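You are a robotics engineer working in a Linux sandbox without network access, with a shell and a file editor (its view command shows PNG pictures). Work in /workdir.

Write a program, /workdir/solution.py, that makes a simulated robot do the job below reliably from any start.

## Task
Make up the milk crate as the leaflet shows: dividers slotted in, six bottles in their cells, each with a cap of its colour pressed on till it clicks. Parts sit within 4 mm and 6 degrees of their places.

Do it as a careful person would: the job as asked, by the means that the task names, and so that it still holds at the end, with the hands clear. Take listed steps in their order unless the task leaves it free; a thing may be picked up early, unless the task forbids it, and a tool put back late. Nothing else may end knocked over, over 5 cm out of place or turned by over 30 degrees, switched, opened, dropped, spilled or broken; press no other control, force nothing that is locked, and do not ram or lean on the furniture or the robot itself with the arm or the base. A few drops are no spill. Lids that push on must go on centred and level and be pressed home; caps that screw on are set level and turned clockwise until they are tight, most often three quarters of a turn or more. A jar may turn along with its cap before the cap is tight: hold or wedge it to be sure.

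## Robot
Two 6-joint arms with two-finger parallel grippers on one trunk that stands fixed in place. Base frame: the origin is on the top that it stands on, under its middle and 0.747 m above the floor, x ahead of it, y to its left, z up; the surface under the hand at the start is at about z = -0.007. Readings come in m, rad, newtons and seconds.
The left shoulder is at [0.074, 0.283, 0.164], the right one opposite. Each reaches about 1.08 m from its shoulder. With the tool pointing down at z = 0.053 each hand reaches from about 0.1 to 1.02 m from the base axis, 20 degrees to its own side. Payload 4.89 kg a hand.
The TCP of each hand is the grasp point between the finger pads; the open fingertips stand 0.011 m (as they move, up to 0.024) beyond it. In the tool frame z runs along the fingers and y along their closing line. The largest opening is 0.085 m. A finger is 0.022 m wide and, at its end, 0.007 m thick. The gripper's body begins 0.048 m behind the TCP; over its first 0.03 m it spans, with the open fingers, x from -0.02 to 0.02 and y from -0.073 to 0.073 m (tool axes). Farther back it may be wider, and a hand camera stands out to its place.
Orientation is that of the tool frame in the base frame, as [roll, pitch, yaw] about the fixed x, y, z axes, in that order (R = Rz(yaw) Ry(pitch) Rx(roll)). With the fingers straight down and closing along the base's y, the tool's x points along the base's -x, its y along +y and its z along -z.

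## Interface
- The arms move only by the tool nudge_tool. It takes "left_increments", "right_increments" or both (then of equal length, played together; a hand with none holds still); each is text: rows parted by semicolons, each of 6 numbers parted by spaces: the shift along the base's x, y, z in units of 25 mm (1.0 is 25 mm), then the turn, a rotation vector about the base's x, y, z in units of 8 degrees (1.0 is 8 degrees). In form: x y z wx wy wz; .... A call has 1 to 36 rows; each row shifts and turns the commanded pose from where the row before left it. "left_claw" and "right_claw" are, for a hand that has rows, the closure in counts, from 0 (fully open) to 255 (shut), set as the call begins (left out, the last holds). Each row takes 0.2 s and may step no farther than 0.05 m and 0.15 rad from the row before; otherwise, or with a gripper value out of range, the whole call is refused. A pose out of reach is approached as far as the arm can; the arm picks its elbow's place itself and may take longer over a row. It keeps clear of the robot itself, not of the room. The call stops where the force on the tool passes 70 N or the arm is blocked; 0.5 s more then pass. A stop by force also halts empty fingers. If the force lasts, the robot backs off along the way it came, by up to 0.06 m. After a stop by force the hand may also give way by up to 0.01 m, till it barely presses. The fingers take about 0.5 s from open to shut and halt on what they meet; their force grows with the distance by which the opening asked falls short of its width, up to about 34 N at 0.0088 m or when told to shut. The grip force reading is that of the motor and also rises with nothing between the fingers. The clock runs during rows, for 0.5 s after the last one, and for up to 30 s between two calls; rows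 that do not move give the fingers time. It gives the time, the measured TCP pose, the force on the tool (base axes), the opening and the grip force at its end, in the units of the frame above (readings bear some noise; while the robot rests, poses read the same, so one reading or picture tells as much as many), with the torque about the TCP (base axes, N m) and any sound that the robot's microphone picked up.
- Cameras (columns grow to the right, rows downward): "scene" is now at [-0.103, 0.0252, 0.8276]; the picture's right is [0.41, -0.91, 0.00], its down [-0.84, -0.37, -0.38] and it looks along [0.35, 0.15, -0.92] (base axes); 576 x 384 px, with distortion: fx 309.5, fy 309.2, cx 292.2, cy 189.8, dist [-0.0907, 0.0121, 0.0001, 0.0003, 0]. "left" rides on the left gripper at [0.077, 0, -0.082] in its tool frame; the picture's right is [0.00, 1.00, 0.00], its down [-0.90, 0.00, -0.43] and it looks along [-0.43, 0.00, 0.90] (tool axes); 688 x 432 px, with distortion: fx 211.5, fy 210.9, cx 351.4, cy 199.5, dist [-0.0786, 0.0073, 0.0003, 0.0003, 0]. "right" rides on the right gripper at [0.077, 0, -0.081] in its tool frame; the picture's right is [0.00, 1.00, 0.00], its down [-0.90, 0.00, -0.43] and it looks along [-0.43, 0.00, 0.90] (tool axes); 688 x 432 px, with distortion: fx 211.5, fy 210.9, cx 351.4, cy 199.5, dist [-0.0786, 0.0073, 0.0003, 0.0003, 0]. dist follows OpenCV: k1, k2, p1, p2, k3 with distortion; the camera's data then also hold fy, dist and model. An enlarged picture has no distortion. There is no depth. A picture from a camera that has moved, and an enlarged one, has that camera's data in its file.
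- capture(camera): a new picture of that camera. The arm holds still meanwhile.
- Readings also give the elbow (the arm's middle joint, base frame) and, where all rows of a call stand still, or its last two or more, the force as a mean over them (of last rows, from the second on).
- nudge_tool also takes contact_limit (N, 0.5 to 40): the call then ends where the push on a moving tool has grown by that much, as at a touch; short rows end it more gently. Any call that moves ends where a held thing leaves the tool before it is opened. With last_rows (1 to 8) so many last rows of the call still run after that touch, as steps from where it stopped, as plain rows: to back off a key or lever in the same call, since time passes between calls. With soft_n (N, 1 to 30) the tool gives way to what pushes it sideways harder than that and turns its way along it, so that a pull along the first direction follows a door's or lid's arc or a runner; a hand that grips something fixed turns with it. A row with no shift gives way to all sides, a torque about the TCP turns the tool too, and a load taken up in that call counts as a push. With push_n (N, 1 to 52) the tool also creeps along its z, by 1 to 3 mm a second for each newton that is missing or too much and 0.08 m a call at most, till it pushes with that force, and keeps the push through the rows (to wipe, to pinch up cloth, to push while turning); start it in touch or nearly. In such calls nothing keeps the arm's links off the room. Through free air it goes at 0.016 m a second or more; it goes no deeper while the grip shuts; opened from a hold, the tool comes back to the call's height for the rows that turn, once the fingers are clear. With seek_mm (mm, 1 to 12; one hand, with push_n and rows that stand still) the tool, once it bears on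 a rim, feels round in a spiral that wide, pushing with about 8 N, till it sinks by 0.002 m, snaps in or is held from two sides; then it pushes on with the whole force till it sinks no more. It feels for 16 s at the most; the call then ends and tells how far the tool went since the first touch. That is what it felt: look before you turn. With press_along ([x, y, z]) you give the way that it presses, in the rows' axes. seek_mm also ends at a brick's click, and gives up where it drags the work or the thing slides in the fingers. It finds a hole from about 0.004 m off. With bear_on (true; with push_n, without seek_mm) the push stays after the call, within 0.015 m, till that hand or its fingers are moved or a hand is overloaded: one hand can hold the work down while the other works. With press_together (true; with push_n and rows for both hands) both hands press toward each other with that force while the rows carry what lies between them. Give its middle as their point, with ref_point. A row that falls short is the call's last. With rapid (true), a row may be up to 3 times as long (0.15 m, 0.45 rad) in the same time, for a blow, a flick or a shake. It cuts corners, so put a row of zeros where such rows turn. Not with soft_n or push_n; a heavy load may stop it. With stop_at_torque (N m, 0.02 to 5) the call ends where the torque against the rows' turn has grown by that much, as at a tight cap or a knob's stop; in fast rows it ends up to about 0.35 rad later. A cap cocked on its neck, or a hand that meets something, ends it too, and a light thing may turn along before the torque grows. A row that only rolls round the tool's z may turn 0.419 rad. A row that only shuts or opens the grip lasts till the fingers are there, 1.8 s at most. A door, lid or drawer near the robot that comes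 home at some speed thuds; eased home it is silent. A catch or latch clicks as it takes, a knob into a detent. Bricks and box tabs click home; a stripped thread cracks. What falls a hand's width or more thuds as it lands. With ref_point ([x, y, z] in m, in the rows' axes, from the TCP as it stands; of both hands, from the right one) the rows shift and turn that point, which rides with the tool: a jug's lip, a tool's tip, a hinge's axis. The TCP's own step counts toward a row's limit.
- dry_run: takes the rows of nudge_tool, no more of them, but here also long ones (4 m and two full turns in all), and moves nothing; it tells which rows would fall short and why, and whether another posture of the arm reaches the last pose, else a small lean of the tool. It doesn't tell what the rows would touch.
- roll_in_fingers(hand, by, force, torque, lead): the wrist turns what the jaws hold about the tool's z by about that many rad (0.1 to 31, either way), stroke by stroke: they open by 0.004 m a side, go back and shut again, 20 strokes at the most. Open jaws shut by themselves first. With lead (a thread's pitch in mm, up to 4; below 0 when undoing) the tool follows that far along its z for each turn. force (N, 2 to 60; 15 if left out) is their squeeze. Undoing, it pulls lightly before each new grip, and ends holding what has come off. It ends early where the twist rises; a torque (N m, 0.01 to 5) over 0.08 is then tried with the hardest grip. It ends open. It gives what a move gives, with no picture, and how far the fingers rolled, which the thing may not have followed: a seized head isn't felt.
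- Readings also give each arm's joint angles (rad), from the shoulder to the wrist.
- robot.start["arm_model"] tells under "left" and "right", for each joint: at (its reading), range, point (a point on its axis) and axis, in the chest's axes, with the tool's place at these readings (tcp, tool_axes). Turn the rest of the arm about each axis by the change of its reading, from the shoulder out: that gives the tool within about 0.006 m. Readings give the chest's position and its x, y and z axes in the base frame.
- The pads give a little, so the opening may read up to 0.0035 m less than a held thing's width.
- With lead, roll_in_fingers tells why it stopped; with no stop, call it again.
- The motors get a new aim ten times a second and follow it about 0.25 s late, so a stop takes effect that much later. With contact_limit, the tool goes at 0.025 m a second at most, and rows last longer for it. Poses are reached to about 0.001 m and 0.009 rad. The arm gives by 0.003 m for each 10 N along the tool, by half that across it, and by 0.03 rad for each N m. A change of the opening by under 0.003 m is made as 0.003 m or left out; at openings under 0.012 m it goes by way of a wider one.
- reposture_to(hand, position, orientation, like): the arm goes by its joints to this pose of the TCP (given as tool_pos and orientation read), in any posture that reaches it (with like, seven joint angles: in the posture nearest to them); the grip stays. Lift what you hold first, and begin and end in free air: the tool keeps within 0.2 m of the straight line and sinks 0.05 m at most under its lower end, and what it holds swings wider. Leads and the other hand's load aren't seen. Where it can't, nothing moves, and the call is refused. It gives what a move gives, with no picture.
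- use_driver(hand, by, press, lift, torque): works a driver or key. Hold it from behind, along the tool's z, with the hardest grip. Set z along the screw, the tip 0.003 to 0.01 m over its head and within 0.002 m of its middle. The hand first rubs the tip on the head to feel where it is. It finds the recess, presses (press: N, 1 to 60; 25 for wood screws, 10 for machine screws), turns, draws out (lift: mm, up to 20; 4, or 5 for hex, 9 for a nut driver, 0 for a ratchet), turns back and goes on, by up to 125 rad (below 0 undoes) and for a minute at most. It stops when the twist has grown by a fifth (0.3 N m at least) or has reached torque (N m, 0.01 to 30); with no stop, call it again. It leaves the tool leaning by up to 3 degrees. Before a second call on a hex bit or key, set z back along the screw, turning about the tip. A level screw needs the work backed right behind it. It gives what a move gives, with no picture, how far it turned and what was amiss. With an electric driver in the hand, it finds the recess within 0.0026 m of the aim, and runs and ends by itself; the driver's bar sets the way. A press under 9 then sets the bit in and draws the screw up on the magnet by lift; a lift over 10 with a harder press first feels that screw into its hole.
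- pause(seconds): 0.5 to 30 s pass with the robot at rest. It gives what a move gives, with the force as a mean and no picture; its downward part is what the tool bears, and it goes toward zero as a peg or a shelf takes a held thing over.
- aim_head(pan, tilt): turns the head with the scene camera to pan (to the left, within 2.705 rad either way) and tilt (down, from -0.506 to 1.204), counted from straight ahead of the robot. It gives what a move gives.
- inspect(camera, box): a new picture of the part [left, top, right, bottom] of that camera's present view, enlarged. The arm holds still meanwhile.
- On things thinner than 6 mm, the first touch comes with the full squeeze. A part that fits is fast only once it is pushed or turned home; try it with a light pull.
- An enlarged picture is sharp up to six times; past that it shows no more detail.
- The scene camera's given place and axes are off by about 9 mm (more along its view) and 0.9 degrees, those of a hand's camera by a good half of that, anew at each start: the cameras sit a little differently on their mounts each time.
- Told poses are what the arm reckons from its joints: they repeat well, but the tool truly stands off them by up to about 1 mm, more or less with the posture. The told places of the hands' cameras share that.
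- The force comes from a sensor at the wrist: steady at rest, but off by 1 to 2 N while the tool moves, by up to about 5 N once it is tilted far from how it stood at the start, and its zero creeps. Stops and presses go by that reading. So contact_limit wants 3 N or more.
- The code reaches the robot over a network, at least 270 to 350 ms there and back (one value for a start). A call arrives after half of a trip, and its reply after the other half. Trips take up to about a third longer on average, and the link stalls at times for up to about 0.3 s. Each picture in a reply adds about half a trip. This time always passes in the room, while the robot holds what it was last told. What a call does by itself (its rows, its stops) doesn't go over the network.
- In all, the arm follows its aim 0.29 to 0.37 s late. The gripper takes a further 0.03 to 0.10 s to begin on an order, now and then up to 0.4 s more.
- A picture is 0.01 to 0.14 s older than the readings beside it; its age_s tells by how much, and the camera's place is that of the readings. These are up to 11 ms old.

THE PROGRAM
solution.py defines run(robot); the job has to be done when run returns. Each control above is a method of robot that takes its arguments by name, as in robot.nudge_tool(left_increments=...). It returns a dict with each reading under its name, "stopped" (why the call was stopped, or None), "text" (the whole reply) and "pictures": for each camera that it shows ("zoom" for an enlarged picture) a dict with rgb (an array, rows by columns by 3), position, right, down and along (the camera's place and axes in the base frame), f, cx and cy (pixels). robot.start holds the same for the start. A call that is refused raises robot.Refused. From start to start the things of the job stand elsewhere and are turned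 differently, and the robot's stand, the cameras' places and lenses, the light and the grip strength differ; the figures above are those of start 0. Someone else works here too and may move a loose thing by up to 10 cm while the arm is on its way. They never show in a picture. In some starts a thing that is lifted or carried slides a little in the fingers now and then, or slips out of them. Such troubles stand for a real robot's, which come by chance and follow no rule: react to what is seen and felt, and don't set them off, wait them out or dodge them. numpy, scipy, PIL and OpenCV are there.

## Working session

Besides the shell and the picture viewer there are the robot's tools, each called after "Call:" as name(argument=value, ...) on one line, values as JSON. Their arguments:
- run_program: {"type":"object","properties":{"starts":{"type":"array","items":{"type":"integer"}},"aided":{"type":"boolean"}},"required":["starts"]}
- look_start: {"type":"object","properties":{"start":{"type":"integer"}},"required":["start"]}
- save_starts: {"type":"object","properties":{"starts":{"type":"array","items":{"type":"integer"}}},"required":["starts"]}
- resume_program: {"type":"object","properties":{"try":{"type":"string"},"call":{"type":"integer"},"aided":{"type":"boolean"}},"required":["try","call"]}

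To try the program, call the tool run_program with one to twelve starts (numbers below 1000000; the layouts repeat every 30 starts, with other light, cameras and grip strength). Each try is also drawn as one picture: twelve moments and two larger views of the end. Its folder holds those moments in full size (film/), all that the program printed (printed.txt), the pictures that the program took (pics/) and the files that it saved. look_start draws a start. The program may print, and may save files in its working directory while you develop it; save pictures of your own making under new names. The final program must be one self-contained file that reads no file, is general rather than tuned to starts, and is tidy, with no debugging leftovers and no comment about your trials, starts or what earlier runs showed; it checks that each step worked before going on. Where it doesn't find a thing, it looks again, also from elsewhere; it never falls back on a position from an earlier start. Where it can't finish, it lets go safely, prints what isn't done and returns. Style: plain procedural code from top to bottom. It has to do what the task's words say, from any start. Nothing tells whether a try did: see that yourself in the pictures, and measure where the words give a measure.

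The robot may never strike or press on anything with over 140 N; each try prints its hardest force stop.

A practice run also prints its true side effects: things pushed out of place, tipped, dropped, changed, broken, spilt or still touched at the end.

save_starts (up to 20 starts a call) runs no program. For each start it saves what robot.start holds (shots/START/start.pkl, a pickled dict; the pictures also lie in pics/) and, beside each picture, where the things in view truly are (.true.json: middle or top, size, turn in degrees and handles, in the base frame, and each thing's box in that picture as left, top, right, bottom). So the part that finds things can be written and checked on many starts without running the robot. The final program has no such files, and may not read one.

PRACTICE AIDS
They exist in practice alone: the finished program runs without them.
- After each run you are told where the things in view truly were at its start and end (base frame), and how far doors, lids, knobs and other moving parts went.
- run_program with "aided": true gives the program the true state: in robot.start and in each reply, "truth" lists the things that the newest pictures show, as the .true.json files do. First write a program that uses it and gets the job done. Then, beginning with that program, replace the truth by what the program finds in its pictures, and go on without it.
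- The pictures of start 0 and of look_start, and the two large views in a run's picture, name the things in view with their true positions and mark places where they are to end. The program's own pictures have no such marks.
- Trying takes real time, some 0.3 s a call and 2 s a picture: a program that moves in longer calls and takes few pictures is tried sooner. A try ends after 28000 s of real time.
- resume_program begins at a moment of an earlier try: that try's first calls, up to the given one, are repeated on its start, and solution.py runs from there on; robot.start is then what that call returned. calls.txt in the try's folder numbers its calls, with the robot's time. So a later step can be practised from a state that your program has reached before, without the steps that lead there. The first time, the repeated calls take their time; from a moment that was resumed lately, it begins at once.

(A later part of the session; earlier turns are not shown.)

Call:
run_program(starts=[25,26,27,29,31,34,36,42,45,58], aided=true)

```text
start 25: the program ran to its end; ended at 80 s after 48 calls; force stops 0; side effects: none; picture: runs/010_start25/film.png
truly, at the start (base frame, m): milk crate middle [0.236, -0.101, 0.031], turned -62.0 degrees; long divider middle [0.486, -0.223, 0.043], turned -57.0 degrees; short divider middle [0.41, -0.272, 0.043], turned -57.0 degrees; short divider middle [0.448, -0.248, 0.043], turned -57.0 degrees; whole milk bottle middle [0.099, 0.064, 0.071], turned 53.0 degrees; whole milk bottle middle [0.035, -0.097, 0.071], turned -49.0 degrees; semi-skimmed milk bottle middle [0.041, 0.144, 0.071], turned -152.0 degrees; semi-skimmed milk bottle middle [-0.055, -0.13, 0.071], turned 149.0 degrees; skimmed milk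 bottle middle [0.21, 0.27, 0.071], turned 179.0 degrees; skimmed milk bottle middle [0.382, -0.084, 0.071], turned 39.0 degrees; blue bottle cap middle [0.296, 0.061, 0.005], turned -118.0 degrees; blue bottle cap middle [0.222, -0.385, 0.005], turned 27.0 degrees; green bottle cap middle [0.304, -0.329, 0.005], turned 140.0 degrees; green bottle cap middle [0.335, -0.525, 0.005], turned 57.0 degrees; red bottle cap middle [0.107, -0.208, 0.005], turned 133.0 degrees; red bottle cap middle [0.129, -0.289, 0.005], turned -27.0 degrees
truly, at the end (base frame, m): milk crate middle [0.236, -0.101, 0.031], turned -62.0 degrees; long divider middle [0.486, -0.223, 0.043], turned -57.0 degrees; short divider middle [0.41, -0.272, 0.043], turned -57.0 degrees; short divider middle [0.448, -0.248, 0.043], turned -57.0 degrees; whole milk bottle middle [0.099, 0.064, 0.071], turned 53.0 degrees; whole milk bottle middle [0.035, -0.097, 0.071], turned -49.0 degrees; semi-skimmed milk bottle middle [0.041, 0.144, 0.071], turned -152.0 degrees; semi-skimmed milk bottle middle [-0.055, -0.13, 0.071], turned 149.0 degrees; skimmed milk bottle middle [0.21, 0.27, 0.071], turned 179.0 degrees; skimmed milk bottle middle [0.382, -0.084, 0.071], turned 39.0 degrees; blue bottle cap middle [0.296, 0.061, 0.005], turned -118.0 degrees; blue bottle cap middle [0.222, -0.385, 0.005], turned 27.0 degrees; green bottle cap middle [0.304, -0.329, 0.005], turned 140.0 degrees; green bottle cap middle [0.335, -0.525, 0.005], turned 57.0 degrees; red bottle cap middle [0.107, -0.208, 0.005], turned 133.0 degrees; red bottle cap middle [0.129, -0.289, 0.005], turned -27.0 degrees

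start 26: the program ran to its end; ended at 80 s after 47 calls; force stops 0; side effects: none; picture: runs/010_start26/film.png
truly, at the start (base frame, m): milk crate middle [0.275, -0.046, 0.028], turned -95.0 degrees; long divider middle [0.32, -0.34, 0.04], turned -112.0 degrees; short divider middle [0.237, -0.306, 0.04], turned -112.0 degrees; short divider middle [0.278, -0.323, 0.04], turned -112.0 degrees; whole milk bottle middle [0.303, 0.466, 0.068], turned -74.0 degrees; whole milk bottle middle [0.333, 0.121, 0.068], turned 144.0 degrees; semi-skimmed milk bottle middle [0.219, 0.321, 0.068], turned 58.0 degrees; semi-skimmed milk bottle middle [0.388, 0.372, 0.068], turned -23.0 degrees; skimmed milk bottle middle [0.256, 0.215, 0.068], turned 93.0 degrees; skimmed milk bottle middle [0.366, 0.232, 0.068], turned -95.0 degrees; blue bottle cap middle [0.039, -0.088, 0.002], turned 2.0 degrees; blue bottle cap middle [0.136, -0.151, 0.002], turned -31.0 degrees; green bottle cap middle [0.408, -0.321, 0.002], turned -24.0 degrees; green bottle cap middle [0.125, -0.253, 0.002], turned -163.0 degrees; red bottle cap middle [0.104, 0.054, 0.002], turned 117.0 degrees; red bottle cap middle [0.4, -0.144, 0.002], turned -119.0 degrees
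truly, at the end (base frame, m): milk crate middle [0.275, -0.046, 0.028], turned -95.0 degrees; long divider middle [0.32, -0.34, 0.04], turned -112.0 degrees; short divider middle [0.237, -0.306, 0.04], turned -112.0 degrees; short divider middle [0.278, -0.323, 0.04], turned -112.0 degrees; whole milk bottle middle [0.303, 0.466, 0.068], turned -74.0 degrees; whole milk bottle middle [0.333, 0.121, 0.068], turned 144.0 degrees; semi-skimmed milk bottle middle [0.219, 0.321, 0.068], turned 58.0 degrees; semi-skimmed milk bottle middle [0.388, 0.372, 0.068], turned -23.0 degrees; skimmed milk bottle middle [0.256, 0.215, 0.068], turned 93.0 degrees; skimmed milk bottle middle [0.366, 0.232, 0.068], turned -95.0 degrees; blue bottle cap middle [0.039, -0.088, 0.002], turned 2.0 degrees; blue bottle cap middle [0.136, -0.151, 0.002], turned -31.0 degrees; green bottle cap middle [0.408, -0.321, 0.002], turned -24.0 degrees; green bottle cap middle [0.125, -0.253, 0.002], turned -163.0 degrees; red bottle cap middle [0.104, 0.054, 0.002], turned 117.0 degrees; red bottle cap middle [0.4, -0.144, 0.002], turned -119.0 degrees

start 27: the program ran to its end; ended at 85 s after 49 calls; force stops 0; side effects: none; picture: runs/010_start27/film.png
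truly, at the start (base frame, m): milk crate middle [0.317, -0.027, 0.024], turned -87.0 degrees; long divider middle [0.492, -0.338, 0.036], turned -92.0 degrees; short divider middle [0.402, -0.335, 0.036], turned -92.0 degrees; short divider middle [0.447, -0.336, 0.036], turned -92.0 degrees; whole milk bottle middle [0.137, -0.059, 0.064], turned 27.0 degrees; whole milk bottle middle [0.471, 0.201, 0.064], turned 151.0 degrees; semi-skimmed milk bottle middle [0.302, 0.308, 0.064], turned 134.0 degrees; semi-skimmed milk bottle middle [0.134, 0.179, 0.064], turned -33.0 degrees; skimmed milk bottle middle [0.324, 0.159, 0.064], turned 168.0 degrees; skimmed milk bottle middle [0.462, -0.065, 0.064], turned -166.0 degrees; blue bottle cap middle [0.139, -0.278, -0.002], turned 61.0 degrees; blue bottle cap middle [0.419, -0.198, -0.002], turned 95.0 degrees; green bottle cap middle [0.277, -0.316, -0.002], turned 1.0 degrees; green bottle cap middle [0.332, -0.45, -0.002], turned -125.0 degrees; red bottle cap middle [0.173, -0.147, -0.002], turned -165.0 degrees; leaflet middle [0.629, -0.09, 0.124], turned -88.0 degrees
truly, at the end (base frame, m): milk crate middle [0.317, -0.027, 0.024], turned -87.0 degrees; long divider middle [0.492, -0.338, 0.036], turned -92.0 degrees; short divider middle [0.402, -0.335, 0.036], turned -92.0 degrees; short divider middle [0.447, -0.336, 0.036], turned -92.0 degrees; whole milk bottle middle [0.137, -0.059, 0.064], turned 27.0 degrees; whole milk bottle middle [0.471, 0.201, 0.064], turned 151.0 degrees; semi-skimmed milk bottle middle [0.302, 0.308, 0.064], turned 134.0 degrees; semi-skimmed milk bottle middle [0.134, 0.179, 0.064], turned -33.0 degrees; skimmed milk bottle middle [0.324, 0.159, 0.064], turned 168.0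 degrees; skimmed milk bottle middle [0.462, -0.065, 0.064], turned -166.0 degrees; blue bottle cap middle [0.139, -0.278, -0.002], turned 61.0 degrees; blue bottle cap middle [0.419, -0.198, -0.002], turned 95.0 degrees; green bottle cap middle [0.277, -0.316, -0.002], turned 1.0 degrees; green bottle cap middle [0.332, -0.45, -0.002], turned -125.0 degrees; red bottle cap middle [0.215, -0.422, -0.002], turned -152.0 degrees; red bottle cap middle [0.173, -0.147, -0.002], turned -165.0 degrees

start 29: the program ran to its end; ended at 82 s after 46 calls; force stops 0; side effects: none; picture: runs/010_start29/film.png
truly, at the start (base frame, m): milk crate middle [0.345, -0.146, 0.025], turned -178.0 degrees; long divider middle [0.437, -0.393, 0.037], turned -87.0 degrees; short divider middle [0.347, -0.398, 0.037], turned -87.0 degrees; short divider middle [0.392, -0.396, 0.037], turned -87.0 degrees; whole milk bottle middle [0.177, 0.033, 0.065], turned 39.0 degrees; whole milk bottle middle [0.317, 0.102, 0.065], turned 85.0 degrees; semi-skimmed milk bottle middle [0.022, 0.151, 0.065], turned -64.0 degrees; semi-skimmed milk bottle middle [0.492, 0.267, 0.065], turned -163.0 degrees; skimmed milk bottle middle [0.267, 0.22, 0.065], turned 159.0 degrees; skimmed milk bottle middle [0.377, -0.007, 0.065], turned 145.0 degrees; blue bottle cap middle [0.127, -0.237, -0.001], turned -93.0 degrees; blue bottle cap middle [0.154, -0.139, -0.001], turned -175.0 degrees; green bottle cap middle [0.213, -0.42, -0.001], turned -15.0 degrees; green bottle cap middle [0.207, -0.533, -0.001], turned 0.0 degrees; red bottle cap middle [0.257, -0.036, -0.001], turned 93.0 degrees; red bottle cap middle [0.29, -0.585, -0.001], turned -171.0 degrees
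truly, at the end (base frame, m): milk crate middle [0.345, -0.146, 0.025], turned -178.0 degrees; long divider middle [0.437, -0.393, 0.037], turned -87.0 degrees; short divider middle [0.347, -0.398, 0.037], turned -87.0 degrees; short divider middle [0.392, -0.396, 0.037], turned -87.0 degrees; whole milk bottle middle [0.177, 0.033, 0.065], turned 39.0 degrees; whole milk bottle middle [0.317, 0.102, 0.065], turned 85.0 degrees; semi-skimmed milk bottle middle [0.022, 0.151, 0.065], turned -64.0 degrees; semi-skimmed milk bottle middle [0.492, 0.267, 0.065], turned -163.0 degrees; skimmed milk bottle middle [0.267, 0.22, 0.065], turned 159.0 degrees; skimmed milk bottle middle [0.377, -0.007, 0.065], turned 145.0 degrees; blue bottle cap middle [0.127, -0.237, -0.001], turned -93.0 degrees; blue bottle cap middle [0.154, -0.139, -0.001], turned -175.0 degrees; green bottle cap middle [0.213, -0.42, -0.001], turned -15.0 degrees; green bottle cap middle [0.207, -0.533, -0.001], turned 0.0 degrees; red bottle cap middle [0.257, -0.036, -0.001], turned 93.0 degrees; red bottle cap middle [0.29, -0.585, -0.001], turned -171.0 degrees

start 31: the program ran to its end; ended at 80 s after 49 calls; force stops 0; side effects: none; picture: runs/010_start31/film.png
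truly, at the start (base frame, m): milk crate middle [0.299, -0.011, 0.029], turned -72.0 degrees; long divider middle [0.448, -0.216, 0.041], turned -77.0 degrees; short divider middle [0.36, -0.235, 0.041], turned -77.0 degrees; short divider middle [0.404, -0.225, 0.041], turned -77.0 degrees; whole milk bottle middle [0.034, 0.152, 0.069], turned -130.0 degrees; whole milk bottle middle [0.151, -0.031, 0.069], turned 167.0 degrees; semi-skimmed milk bottle middle [0.205, 0.19, 0.024], turned -128.0 degrees; semi-skimmed milk bottle middle [0.409, 0.237, 0.069], turned -78.0 degrees; skimmed milk bottle middle [0.327, 0.272, 0.024], turned 127.0 degrees; skimmed milk bottle middle [0.433, 0.32, 0.069], turned 14.0 degrees; blue bottle cap middle [0.442, 0.072, 0.003], turned 18.0 degrees; blue bottle cap middle [0.163, 0.158, 0.003], turned 41.0 degrees; green bottle cap middle [0.457, -0.028, 0.003], turned 18.0 degrees; green bottle cap middle [0.207, -0.24, 0.003], turned 111.0 degrees; red bottle cap middle [0.338, -0.354, 0.003], turned -3.0 degrees; red bottle cap middle [0.179, -0.141, 0.003], turned 54.0 degrees
truly, at the end (base frame, m): milk crate middle [0.299, -0.011, 0.029], turned -72.0 degrees; long divider middle [0.448, -0.216, 0.041], turned -77.0 degrees; short divider middle [0.36, -0.235, 0.041], turned -77.0 degrees; short divider middle [0.404, -0.225, 0.041], turned -77.0 degrees; whole milk bottle middle [0.034, 0.152, 0.069], turned -130.0 degrees; whole milk bottle middle [0.151, -0.031, 0.069], turned 167.0 degrees; semi-skimmed milk bottle middle [0.205, 0.19, 0.024], turned -128.0 degrees; semi-skimmed milk bottle middle [0.409, 0.237, 0.069], turned -78.0 degrees; skimmed milk bottle middle [0.327, 0.272, 0.024], turned 127.0 degrees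; skimmed milk bottle middle [0.433, 0.32, 0.069], turned 14.0 degrees; blue bottle cap middle [0.442, 0.072, 0.003], turned 18.0 degrees; blue bottle cap middle [0.163, 0.158, 0.003], turned 41.0 degrees; green bottle cap middle [0.457, -0.028, 0.003], turned 18.0 degrees; green bottle cap middle [0.207, -0.24, 0.003], turned 111.0 degrees; red bottle cap middle [0.338, -0.354, 0.003], turned -3.0 degrees; red bottle cap middle [0.179, -0.141, 0.003], turned 54.0 degrees

start 34: the program ran to its end; ended at 79 s after 48 calls; force stops 0; side effects: none; picture: runs/010_start34/film.png
truly, at the start (base frame, m): milk crate middle [0.263, 0.161, 0.023], turned -174.0 degrees; long divider middle [0.399, -0.11, 0.035], turned -60.0 degrees; short divider middle [0.32, -0.155, 0.035], turned -60.0 degrees; short divider middle [0.36, -0.133, 0.035], turned -60.0 degrees; whole milk bottle middle [0.427, 0.414, 0.063], turned 95.0 degrees; whole milk bottle middle [0.233, 0.306, 0.063], turned -99.0 degrees; semi-skimmed milk bottle middle [0.078, 0.165, 0.063], turned 24.0 degrees; semi-skimmed milk bottle middle [0.228, 0.438, 0.063], turned 13.0 degrees; skimmed milk bottle middle [0.05, 0.544, 0.063], turned 57.0 degrees; skimmed milk bottle middle [-0.145, 0.272, 0.018], turned 67.0 degrees; blue bottle cap middle [0.184, -0.203, -0.003], turned -104.0 degrees; blue bottle cap middle [0.289, 0.036, -0.003], turned 67.0 degrees; green bottle cap middle [0.382, 0.04, -0.003], turned 104.0 degrees; green bottle cap middle [0.27, -0.312, -0.003], turned 148.0 degrees; red bottle cap middle [0.209, -0.048, -0.003], turned -12.0 degrees; red bottle cap middle [0.094, -0.061, -0.003], turned 31.0 degrees
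truly, at the end (base frame, m): milk crate middle [0.263, 0.161, 0.023], turned -174.0 degrees; long divider middle [0.399, -0.11, 0.035], turned -60.0 degrees; short divider middle [0.32, -0.155, 0.035], turned -60.0 degrees; short divider middle [0.36, -0.133, 0.035], turned -60.0 degrees; whole milk bottle middle [0.427, 0.414, 0.063], turned 95.0 degrees; whole milk bottle middle [0.233, 0.306, 0.063], turned -99.0 degrees; semi-skimmed milk bottle middle [0.078, 0.165, 0.063], turned 24.0 degrees; semi-skimmed milk bottle middle [0.228, 0.438, 0.063], turned 13.0 degrees; skimmed milk bottle middle [0.05, 0.544, 0.063], turned 57.0 degrees; skimmed milk bottle middle [-0.145, 0.272, 0.018], turned 67.0 degrees; blue bottle cap middle [0.184, -0.203, -0.003], turned -104.0 degrees; blue bottle cap middle [0.289, 0.036, -0.003], turned 67.0 degrees; green bottle cap middle [0.382, 0.04, -0.003], turned 104.0 degrees; green bottle cap middle [0.27, -0.312, -0.003], turned 148.0 degrees; red bottle cap middle [0.209, -0.048, -0.003], turned -12.0 degrees; red bottle cap middle [0.094, -0.061, -0.003], turned 31.0 degrees

start 36: the program ran to its end; ended at 84 s after 49 calls; force stops 0; side effects: none; picture: runs/010_start36/film.png
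truly, at the start (base frame, m): milk crate middle [0.239, -0.082, 0.031], turned -23.0 degrees; long divider middle [0.482, -0.294, 0.043], turned -79.0 degrees; short divider middle [0.394, -0.312, 0.043], turned -79.0 degrees; short divider middle [0.438, -0.303, 0.043], turned -79.0 degrees; whole milk bottle middle [0.289, 0.252, 0.026], turned -66.0 degrees; whole milk bottle middle [0.414, 0.041, 0.071], turned 42.0 degrees; semi-skimmed milk bottle middle [0.324, 0.208, 0.071], turned -117.0 degrees; semi-skimmed milk bottle middle [0.445, 0.237, 0.071], turned -93.0 degrees; skimmed milk bottle middle [0.118, 0.077, 0.071], turned -75.0 degrees; skimmed milk bottle middle [0.244, 0.088, 0.071], turned -137.0 degrees; blue bottle cap middle [0.304, -0.285, 0.005], turned 50.0 degrees; blue bottle cap middle [0.219, -0.269, 0.005], turned 89.0 degrees; green bottle cap middle [0.148, -0.277, 0.005], turned 17.0 degrees; green bottle cap middle [0.424, -0.121, 0.005], turned 43.0 degrees; red bottle cap middle [0.178, -0.459, 0.005], turned -176.0 degrees; red bottle cap middle [0.32, -0.389, 0.005], turned 80.0 degrees
truly, at the end (base frame, m): milk crate middle [0.239, -0.082, 0.031], turned -23.0 degrees; long divider middle [0.482, -0.294, 0.043], turned -79.0 degrees; short divider middle [0.394, -0.312, 0.043], turned -79.0 degrees; short divider middle [0.438, -0.303, 0.043], turned -79.0 degrees; whole milk bottle middle [0.289, 0.252, 0.026], turned -66.0 degrees; whole milk bottle middle [0.414, 0.041, 0.071], turned 42.0 degrees; semi-skimmed milk bottle middle [0.324, 0.208, 0.071], turned -117.0 degrees; semi-skimmed milk bottle middle [0.445, 0.237, 0.071], turned -93.0 degrees; skimmed milk bottle middle [0.118, 0.077, 0.071], turned -75.0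 degrees; skimmed milk bottle middle [0.244, 0.088, 0.071], turned -137.0 degrees; blue bottle cap middle [0.304, -0.285, 0.005], turned 50.0 degrees; blue bottle cap middle [0.219, -0.269, 0.005], turned 89.0 degrees; green bottle cap middle [0.148, -0.277, 0.005], turned 17.0 degrees; green bottle cap middle [0.424, -0.121, 0.005], turned 43.0 degrees; red bottle cap middle [0.178, -0.459, 0.005], turned -176.0 degrees; red bottle cap middle [0.32, -0.389, 0.005], turned 80.0 degrees

start 42: the program ran to its end; ended at 82 s after 47 calls; force stops 0; side effects: none; picture: runs/010_start42/film.png
truly, at the start (base frame, m): milk crate middle [0.305, -0.029, 0.026], turned -88.0 degrees; long divider middle [0.478, -0.295, 0.038], turned -87.0 degrees; short divider middle [0.388, -0.3, 0.038], turned -87.0 degrees; short divider middle [0.433, -0.298, 0.038], turned -87.0 degrees; whole milk bottle middle [0.456, 0.248, 0.066], turned -88.0 degrees; whole milk bottle middle [0.163, 0.185, 0.066], turned 125.0 degrees; semi-skimmed milk bottle middle [0.193, 0.337, 0.066], turned 30.0 degrees; semi-skimmed milk bottle middle [0.332, 0.319, 0.066], turned 65.0 degrees; skimmed milk bottle middle [0.178, -0.054, 0.066], turned -113.0 degrees; skimmed milk bottle middle [0.359, 0.218, 0.066], turned -46.0 degrees; blue bottle cap middle [0.422, 0.116, 0.0], turned 0.0 degrees; blue bottle cap middle [0.37, -0.172, 0.0], turned -174.0 degrees; green bottle cap middle [0.496, -0.439, 0.0], turned 55.0 degrees; green bottle cap middle [0.235, -0.272, 0.0], turned -32.0 degrees; red bottle cap middle [0.114, 0.044, 0.0], turned -131.0 degrees; red bottle cap middle [0.34, -0.449, 0.0], turned -18.0 degrees
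truly, at the end (base frame, m): milk crate middle [0.305, -0.029, 0.026], turned -88.0 degrees; long divider middle [0.478, -0.295, 0.038], turned -87.0 degrees; short divider middle [0.388, -0.3, 0.038], turned -87.0 degrees; short divider middle [0.433, -0.298, 0.038], turned -87.0 degrees; whole milk bottle middle [0.456, 0.248, 0.066], turned -88.0 degrees; whole milk bottle middle [0.163, 0.185, 0.066], turned 125.0 degrees; semi-skimmed milk bottle middle [0.193, 0.337, 0.066], turned 30.0 degrees; semi-skimmed milk bottle middle [0.332, 0.319, 0.066], turned 65.0 degrees; skimmed milk bottle middle [0.178, -0.054, 0.066], turned -113.0 degrees; skimmed milk bottle middle [0.359, 0.218, 0.066], turned -46.0 degrees; blue bottle cap middle [0.422, 0.116, 0.0], turned 0.0 degrees; blue bottle cap middle [0.37, -0.172, 0.0], turned -174.0 degrees; green bottle cap middle [0.496, -0.439, 0.0], turned 55.0 degrees; green bottle cap middle [0.235, -0.272, 0.0], turned -32.0 degrees; red bottle cap middle [0.114, 0.044, 0.0], turned -131.0 degrees; red bottle cap middle [0.34, -0.449, 0.0], turned -18.0 degrees

start 45: the program ran to its end; ended at 80 s after 47 calls; force stops 0; side effects: none; picture: runs/010_start45/film.png
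truly, at the start (base frame, m): milk crate middle [0.328, 0.096, 0.027], turned -48.0 degrees; long divider middle [0.461, -0.131, 0.039], turned -76.0 degrees; short divider middle [0.374, -0.153, 0.039], turned -76.0 degrees; short divider middle [0.418, -0.142, 0.039], turned -76.0 degrees; whole milk bottle middle [0.147, 0.094, 0.067], turned -52.0 degrees; whole milk bottle middle [0.327, 0.326, 0.067], turned -167.0 degrees; semi-skimmed milk bottle middle [0.211, 0.439, 0.067], turned 133.0 degrees; semi-skimmed milk bottle middle [0.189, 0.331, 0.067], turned -12.0 degrees; skimmed milk bottle middle [-0.047, 0.151, 0.022], turned -57.0 degrees; skimmed milk bottle middle [0.309, 0.443, 0.067], turned -114.0 degrees; blue bottle cap middle [0.285, -0.102, 0.001], turned 62.0 degrees; blue bottle cap middle [0.216, -0.223, 0.001], turned -137.0 degrees; green bottle cap middle [0.312, -0.221, 0.001], turned -66.0 degrees; green bottle cap middle [0.125, -0.147, 0.001], turned -126.0 degrees; red bottle cap middle [0.109, -0.028, 0.001], turned 11.0 degrees; red bottle cap middle [0.333, -0.317, 0.001], turned -137.0 degrees
truly, at the end (base frame, m): milk crate middle [0.328, 0.096, 0.027], turned -48.0 degrees; long divider middle [0.461, -0.131, 0.039], turned -76.0 degrees; short divider middle [0.374, -0.153, 0.039], turned -76.0 degrees; short divider middle [0.418, -0.142, 0.039], turned -76.0 degrees; whole milk bottle middle [0.147, 0.094, 0.067], turned -52.0 degrees; whole milk bottle middle [0.327, 0.326, 0.067], turned -167.0 degrees; semi-skimmed milk bottle middle [0.211, 0.439, 0.067], turned 133.0 degrees; semi-skimmed milk bottle middle [0.189, 0.331, 0.067], turned -12.0 degrees; skimmed milk bottle middle [-0.047, 0.151, 0.022], turned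 -57.0 degrees; skimmed milk bottle middle [0.309, 0.443, 0.067], turned -114.0 degrees; blue bottle cap middle [0.285, -0.102, 0.001], turned 62.0 degrees; blue bottle cap middle [0.216, -0.223, 0.001], turned -137.0 degrees; green bottle cap middle [0.312, -0.221, 0.001], turned -66.0 degrees; green bottle cap middle [0.125, -0.147, 0.001], turned -126.0 degrees; red bottle cap middle [0.109, -0.028, 0.001], turned 11.0 degrees; red bottle cap middle [0.333, -0.317, 0.001], turned -137.0 degrees

start 58: the program ran to its end; ended at 72 s after 46 calls; force stops 0; side effects: none; picture: runs/010_start58/film.png
truly, at the start (base frame, m): milk crate middle [0.352, -0.049, 0.025], turned -1.0 degrees; long divider middle [0.468, -0.229, 0.037], turned -92.0 degrees; short divider middle [0.378, -0.226, 0.037], turned -92.0 degrees; short divider middle [0.423, -0.228, 0.037], turned -92.0 degrees; whole milk bottle middle [0.133, 0.157, 0.065], turned -54.0 degrees; whole milk bottle middle [0.373, 0.105, 0.065], turned -167.0 degrees; semi-skimmed milk bottle middle [0.167, 0.364, 0.065], turned 70.0 degrees; semi-skimmed milk bottle middle [0.305, 0.335, 0.065], turned 31.0 degrees; skimmed milk bottle middle [0.209, 0.17, 0.065], turned -168.0 degrees; skimmed milk bottle middle [0.4, 0.2, 0.065], turned -49.0 degrees; blue bottle cap middle [0.159, -0.035, -0.001], turned -28.0 degrees; blue bottle cap middle [0.018, -0.164, -0.001], turned -84.0 degrees; green bottle cap middle [0.208, -0.144, -0.001], turned -14.0 degrees; green bottle cap middle [0.322, -0.409, -0.001], turned -25.0 degrees; red bottle cap middle [0.106, 0.039, -0.001], turned 80.0 degrees; red bottle cap middle [0.186, -0.225, -0.001], turned -61.0 degrees
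truly, at the end (base frame, m): milk crate middle [0.352, -0.049, 0.025], turned -1.0 degrees; long divider middle [0.468, -0.229, 0.037], turned -92.0 degrees; short divider middle [0.378, -0.226, 0.037], turned -92.0 degrees; short divider middle [0.423, -0.228, 0.037], turned -92.0 degrees; whole milk bottle middle [0.133, 0.157, 0.065], turned -54.0 degrees; whole milk bottle middle [0.373, 0.105, 0.065], turned -167.0 degrees; semi-skimmed milk bottle middle [0.167, 0.364, 0.065], turned 70.0 degrees; semi-skimmed milk bottle middle [0.305, 0.335, 0.065], turned 31.0 degrees; skimmed milk bottle middle [0.209, 0.17, 0.065], turned -168.0 degrees; skimmed milk bottle middle [0.4, 0.2, 0.065], turned -49.0 degrees; blue bottle cap middle [0.159, -0.035, -0.001], turned -28.0 degrees; blue bottle cap middle [0.018, -0.164, -0.001], turned -84.0 degrees; green bottle cap middle [0.208, -0.144, -0.001], turned -14.0 degrees; green bottle cap middle [0.322, -0.409, -0.001], turned -25.0 degrees; red bottle cap middle [0.106, 0.039, -0.001], turned 80.0 degrees; red bottle cap middle [0.186, -0.225, -0.001], turned -61.0 degrees
```

```bash
cd /workdir; grep -c False runs/0{08,09,10}_*/printed.txt | grep -v ':0'
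```

```text
runs/008_start11/printed.txt:1
runs/008_start2/printed.txt:5
runs/008_start4/printed.txt:1
runs/008_start5/printed.txt:1
runs/008_start7/printed.txt:1
runs/008_start8/printed.txt:1
runs/008_start9/printed.txt:1
runs/009_start13/printed.txt:7
runs/009_start14/printed.txt:1
runs/009_start15/printed.txt:1
runs/009_start16/printed.txt:1
runs/009_start17/printed.txt:1
runs/009_start20/printed.txt:1
runs/009_start21/printed.txt:7
runs/009_start22/printed.txt:1
runs/009_start24/printed.txt:1
runs/010_start25/printed.txt:1
runs/010_start26/printed.txt:1
runs/010_start29/printed.txt:1
runs/010_start34/printed.txt:1
runs/010_start42/printed.txt:1
runs/010_start45/printed.txt:1
runs/010_start58/printed.txt:1
```

```bash
cd /workdir && ls && wc -l dev/*.py && cat dev/p0_head.py dev/p1_arm.py dev/p2_things.py
```

```text
dev
pics
runs
shots
solution.py
start0
tmp
   11 dev/p0_head.py
  112 dev/p1_arm.py
   85 dev/p2_things.py
  127 dev/p3_plan.py
   97 dev/p4_move.py
   34 dev/x1.py
   63 dev/x2.py
   29 dev/x3.py
   54 dev/x4.py
   42 dev/x_base.py
  654 total
"""Makes up the milk crate: slots the dividers in, stands the bottles in their cells and presses the caps on."""
import itertools
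from types import SimpleNamespace

import cv2
import numpy as np
from scipy import ndimage
from scipy.optimize import least_squares
from scipy.sparse.csgraph import dijkstra
from scipy.spatial.transform import Rotation

# ---------------------------------------------------------------- the arms' geometry

HANDS = ("left", "right")
OTHER = {"left": "right", "right": "left"}
MIRROR = {"left": np.array([1.0, -1.0, 1.0]), "right": np.ones(3)}  # the left arm mirrors the right one
UP = np.array([0.0, 0.0, 1.0])
SHOULDER = np.array([0.06, -0.42, 0.164])  # where the right arm's first two axes cross
UPPER_ARM, FOREARM, SIDESTEP, WRIST, HAND = 0.425, 0.392, 0.134, 0.1, 0.242
JOINT_LOW = np.array([-2.9, -1.6, 0.25, -1.1, 0.35, -3.0])
JOINT_HIGH = np.array([2.9, 1.9, 2.8, 4.7, 2.8, 3.0])
FULL_GAP = 0.085


def unit(v):
    return v / np.maximum(np.linalg.norm(v, axis=-1, keepdims=True), 1e-12)


def turn(rotation_vector):
    return Rotation.from_rotvec(rotation_vector).as_matrix()


def turn_between(start, end):
    return Rotation.from_matrix(end @ np.swapaxes(start, -1, -2)).as_rotvec()


def heading(angle):
    return np.array([np.cos(angle), np.sin(angle), 0.0])


def tool_axes(yaw, tilt=0.0):
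    """Fingers down with the camera on the side `yaw`; `tilt` swings the fingertips toward that side."""
    x = heading(yaw)
    return np.stack([x, np.cross(-UP, x), -UP], 1) @ turn([0.0, tilt, 0.0])


def forward(hand, joints):
    """TCP, tool axes and the links as capsules (start, end, radius) for one or many sets of joint angles."""
    q1, q2, q3, q4, q5, q6 = np.moveaxis(np.asarray(joints, float), -1, 0)[..., None]
    out = np.concatenate([np.cos(q1), np.sin(q1), 0 * q1], -1)
    side = np.concatenate([-np.sin(q1), np.cos(q1), 0 * q1], -1)
    pitch = q2 + q3 - q4 + np.pi / 2
    upper, fore, wrist, hang = (np.sin(a) * out + np.cos(a) * UP for a in (q2, q2 + q3, pitch, pitch + np.pi / 2))
    z = hang * np.sin(q5) + side * np.cos(q5)
    x = -wrist * np.cos(q6) - np.cross(z, wrist) * np.sin(q6)
    shoulder = SHOULDER + 0 * out
    elbow = shoulder + UPPER_ARM * upper
    cuff = elbow + FOREARM * fore
    knuckle = cuff + SIDESTEP * side + WRIST * wrist
    links = [(shoulder - 0.15 * UP, shoulder + 0.02 * UP, 0.064),
             (shoulder + 0.04 * side, shoulder + 0.158 * side, 0.06),
             (shoulder + 0.138 * side, elbow + 0.138 * side, 0.05),
             (elbow + 0.02 * side, elbow + 0.15 * side, 0.06),
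             (elbow + 0.007 * side, cuff + 0.007 * side, 0.04),
             (cuff - 0.013 * side, cuff + 0.127 * side, 0.042),
             (knuckle - 0.11 * wrist, knuckle + 0.01 * wrist, 0.042),
             (knuckle - 0.02 * z, knuckle + 0.145 * z, 0.042)]
    m = MIRROR[hand]
    x, z = x * m, z * m
    return knuckle * m + HAND * z, np.stack([x, np.cross(z, x), z], -1), [(a * m, b * m, r) for a, b, r in links]


def inverse(hand, position, axes):
    """Joint angles (elbow up, wrist outward) for one or many poses; NaN where the pose is out of reach."""
    m = MIRROR[hand]
    x, z = axes[..., 0] * m, axes[..., 2] * m
    knuckle = position * m - HAND * z - SHOULDER
    with np.errstate(invalid="ignore", divide="ignore"):
        q1 = np.arctan2(knuckle[..., 1], knuckle[..., 0])
        q1 = q1 - np.arcsin(SIDESTEP / np.hypot(knuckle[..., 0], knuckle[..., 1]))
        q1 = (q1 + np.pi) % (2 * np.pi) - np.pi
        out = np.stack([np.cos(q1), np.sin(q1), 0 * q1], -1)
        side = np.cross(UP, out)
        q5 = np.arccos(np.sum(z * side, -1))
        wrist = unit(np.cross(z, side))
        cuff = knuckle - WRIST * wrist
        reach, rise = np.sum(cuff * out, -1), cuff[..., 2]
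        q3 = np.arccos((reach ** 2 + rise ** 2 - UPPER_ARM ** 2 - FOREARM ** 2) / (2 * UPPER_ARM * FOREARM))
        q2 = np.arctan2(reach, rise) - np.arctan2(FOREARM * np.sin(q3), UPPER_ARM + FOREARM * np.cos(q3))
        q4 = q2 + q3 + np.arctan2(wrist[..., 2], np.sum(wrist * out, -1))
        q6 = np.arctan2(-np.sum(x * np.cross(z, wrist), -1), -np.sum(x * wrist, -1))
    return np.stack([q1, q2, q3, q4, q5, q6], -1)


def claw_count(gap):
    return int(round(255 * (1 - np.clip(gap / FULL_GAP, 0, 1))))


def tip_length(gap):
    """How far the fingertips stand beyond the TCP: the linkage pushes them out as it closes."""
    return float(np.sqrt(0.057 ** 2 - (gap / 2 - 0.005) ** 2) - 0.032)


def hand_balls(gap):
    """The fingers, their linkage and the camera as balls (x, y, z, radius) in the tool frame."""
    tip, y = tip_length(gap), gap / 2
    balls = [(0.08, 0, -0.092, 0.022), (0.05, 0, -0.1, 0.012)]
    for s in (-1, 1):
        for x in (-0.0075, 0.0, 0.0075):
            balls += [(x, s * (y + 0.004), tip - 0.004, 0.004), (x, s * (y + 0.005), tip - 0.014, 0.005),
                      (x, s * (y + 0.007), tip - 0.026, 0.007)]
        for x in (-0.009, 0.009):
            balls += [(x, s * (y + 0.011), tip - 0.044, 0.01), (x, s * (y + 0.024), tip - 0.052, 0.01),
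                      (x, s * (y / 2 + 0.038), tip / 2 - 0.068, 0.012), (x, s * (y / 3 + 0.043), -0.08, 0.014)]
    return np.array(balls)


def segment_distance(points, start, end):
    along, offset = end - start, points - start
    share = np.clip(np.sum(offset * along, -1) / np.maximum(np.sum(along * along, -1), 1e-12), 0, 1)
    return np.linalg.norm(offset - share[..., None] * along, axis=-1)


# ---------------------------------------------------------------- the things of the job
# A thing is a record with a kind, a colour and a pose. Its frame lies in the middle of its foot, z up, x along it.

CRATE = np.array([0.204, 0.14, 0.066])
WALL = 0.008  # the crate's walls and floor, and the rack's floor
CELL = 0.064
BOARDS = {"long divider": np.array([0.186, 0.004, 0.074]), "short divider": np.array([0.122, 0.004, 0.074])}
RACK_PITCH = 0.045
BOTTLE_RADIUS, BOTTLE_HEIGHT, NECK_RADIUS = 0.028, 0.146, 0.018
CAP_RADIUS, CAP_HEIGHT = 0.022, 0.014
SHEET_WIDTH, SHEET_LENGTH, SHEET_SLOPE = 0.42, 0.32, 0.96
LEVEL = np.eye(3)
SHEET_AXES = turn([SHEET_SLOPE, 0.0, 0.0])


def block(size, foot=0.0):
    return False, np.array([0.0, 0.0, foot + size[2] / 2]), LEVEL, np.array(size) / 2


def drum(radius, foot, top):
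    return True, np.array([0.0, 0.0, (foot + top) / 2]), LEVEL, np.array([radius, radius, (top - foot) / 2])


# What each kind fills, as solids (is round, middle, axes, half sizes).
SOLIDS = {
    "crate": [block(CRATE)],
    "rack": [block([0.12, 0.12, 0.024])],
    "leaflet": [(False, SHEET_AXES[:, 1] * SHEET_LENGTH / 2, SHEET_AXES, np.array([0.215, 0.165, 0.005]))],
    "long divider": [block(BOARDS["long divider"])],
    "short divider": [block(BOARDS["short divider"])],
    "bottle": [drum(BOTTLE_RADIUS, 0, 0.105), drum(0.023, 0.105, 0.12), drum(NECK_RADIUS, 0.12, BOTTLE_HEIGHT)],
    "cap": [drum(CAP_RADIUS, 0, CAP_HEIGHT)],
}
ROBOT_STAND = [
    (True, np.array([-0.0875, 0.0, 0.45]), turn([0.0, -0.245, 0.0]), np.array([0.024, 0.024, 0.37])),  # the mast
    (False, np.array([-0.13, 0.0, 0.84]), LEVEL, np.array([0.08, 0.1, 0.07])),  # the head
    block([0.18, 0.046, 0.025], 0.075),
    drum(0.046, 0.0, 0.075),
    (False, np.array([0.06, 0.42, 0.0]), LEVEL, np.array([0.09, 0.09, 0.004])),
    (False, np.array([0.06, -0.42, 0.0]), LEVEL, np.array([0.09, 0.09, 0.004])),
]


def new_thing(kind, position, axes=LEVEL, colour=None):
    return SimpleNamespace(kind=kind, colour=colour, position=np.array(position, float), axes=axes, placed=False)


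def yaw_of(axes):
    return np.arctan2(axes[1, 0], axes[0, 0])


def in_base(thing, points):
    return thing.position + np.asarray(points) @ thing.axes.T


def solids_of(things):
    return [(is_round, in_base(thing, middle), thing.axes @ axes, half)
            for thing in things for is_round, middle, axes, half in SOLIDS[thing.kind]]


def solid_distance(points, solids):
    """The distance from each point to the nearest of the solids (below zero inside)."""
    nearest = np.full(points.shape[:-1], 9.0)
    for is_round, middle, axes, half in solids:
        x, y, z = np.moveaxis(np.abs((points - middle) @ axes), -1, 0)
        beyond = [np.hypot(x, y) - half[0], z - half[2]] if is_round else [x - half[0], y - half[1], z - half[2]]
        outside = np.sqrt(sum(np.maximum(b, 0) ** 2 for b in beyond))
        nearest = np.minimum(nearest, outside + np.minimum(np.max(beyond, 0), 0))
    return nearest


def load_balls(kind, position, axes):
    """A thing that is held at this pose in the tool frame, as balls (x, y, z, radius)."""
    if kind in BOARDS:
        half = BOARDS[kind][0] / 2 - 0.003
        balls = [(x, 0, z, 0.003) for x in np.linspace(-half, half, 9) for z in (0.003, 0.037, 0.071)]
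    elif kind == "bottle":
        balls = [(0, 0, z, BOTTLE_RADIUS) for z in (0.028, 0.05, 0.07, 0.09)] + [(0, 0, 0.13, 0.02)]
        balls += [(*(0.022 * heading(a) + 0.006 * UP), 0.006) for a in np.arange(8) * np.pi / 4]
    else:
        balls = [(*(0.015 * heading(a) + 0.007 * UP), 0.007) for a in np.arange(8) * np.pi / 4]
    balls = np.array(balls)
    return np.c_[position + balls[:, :3] @ axes.T, balls[:, 3]]
```

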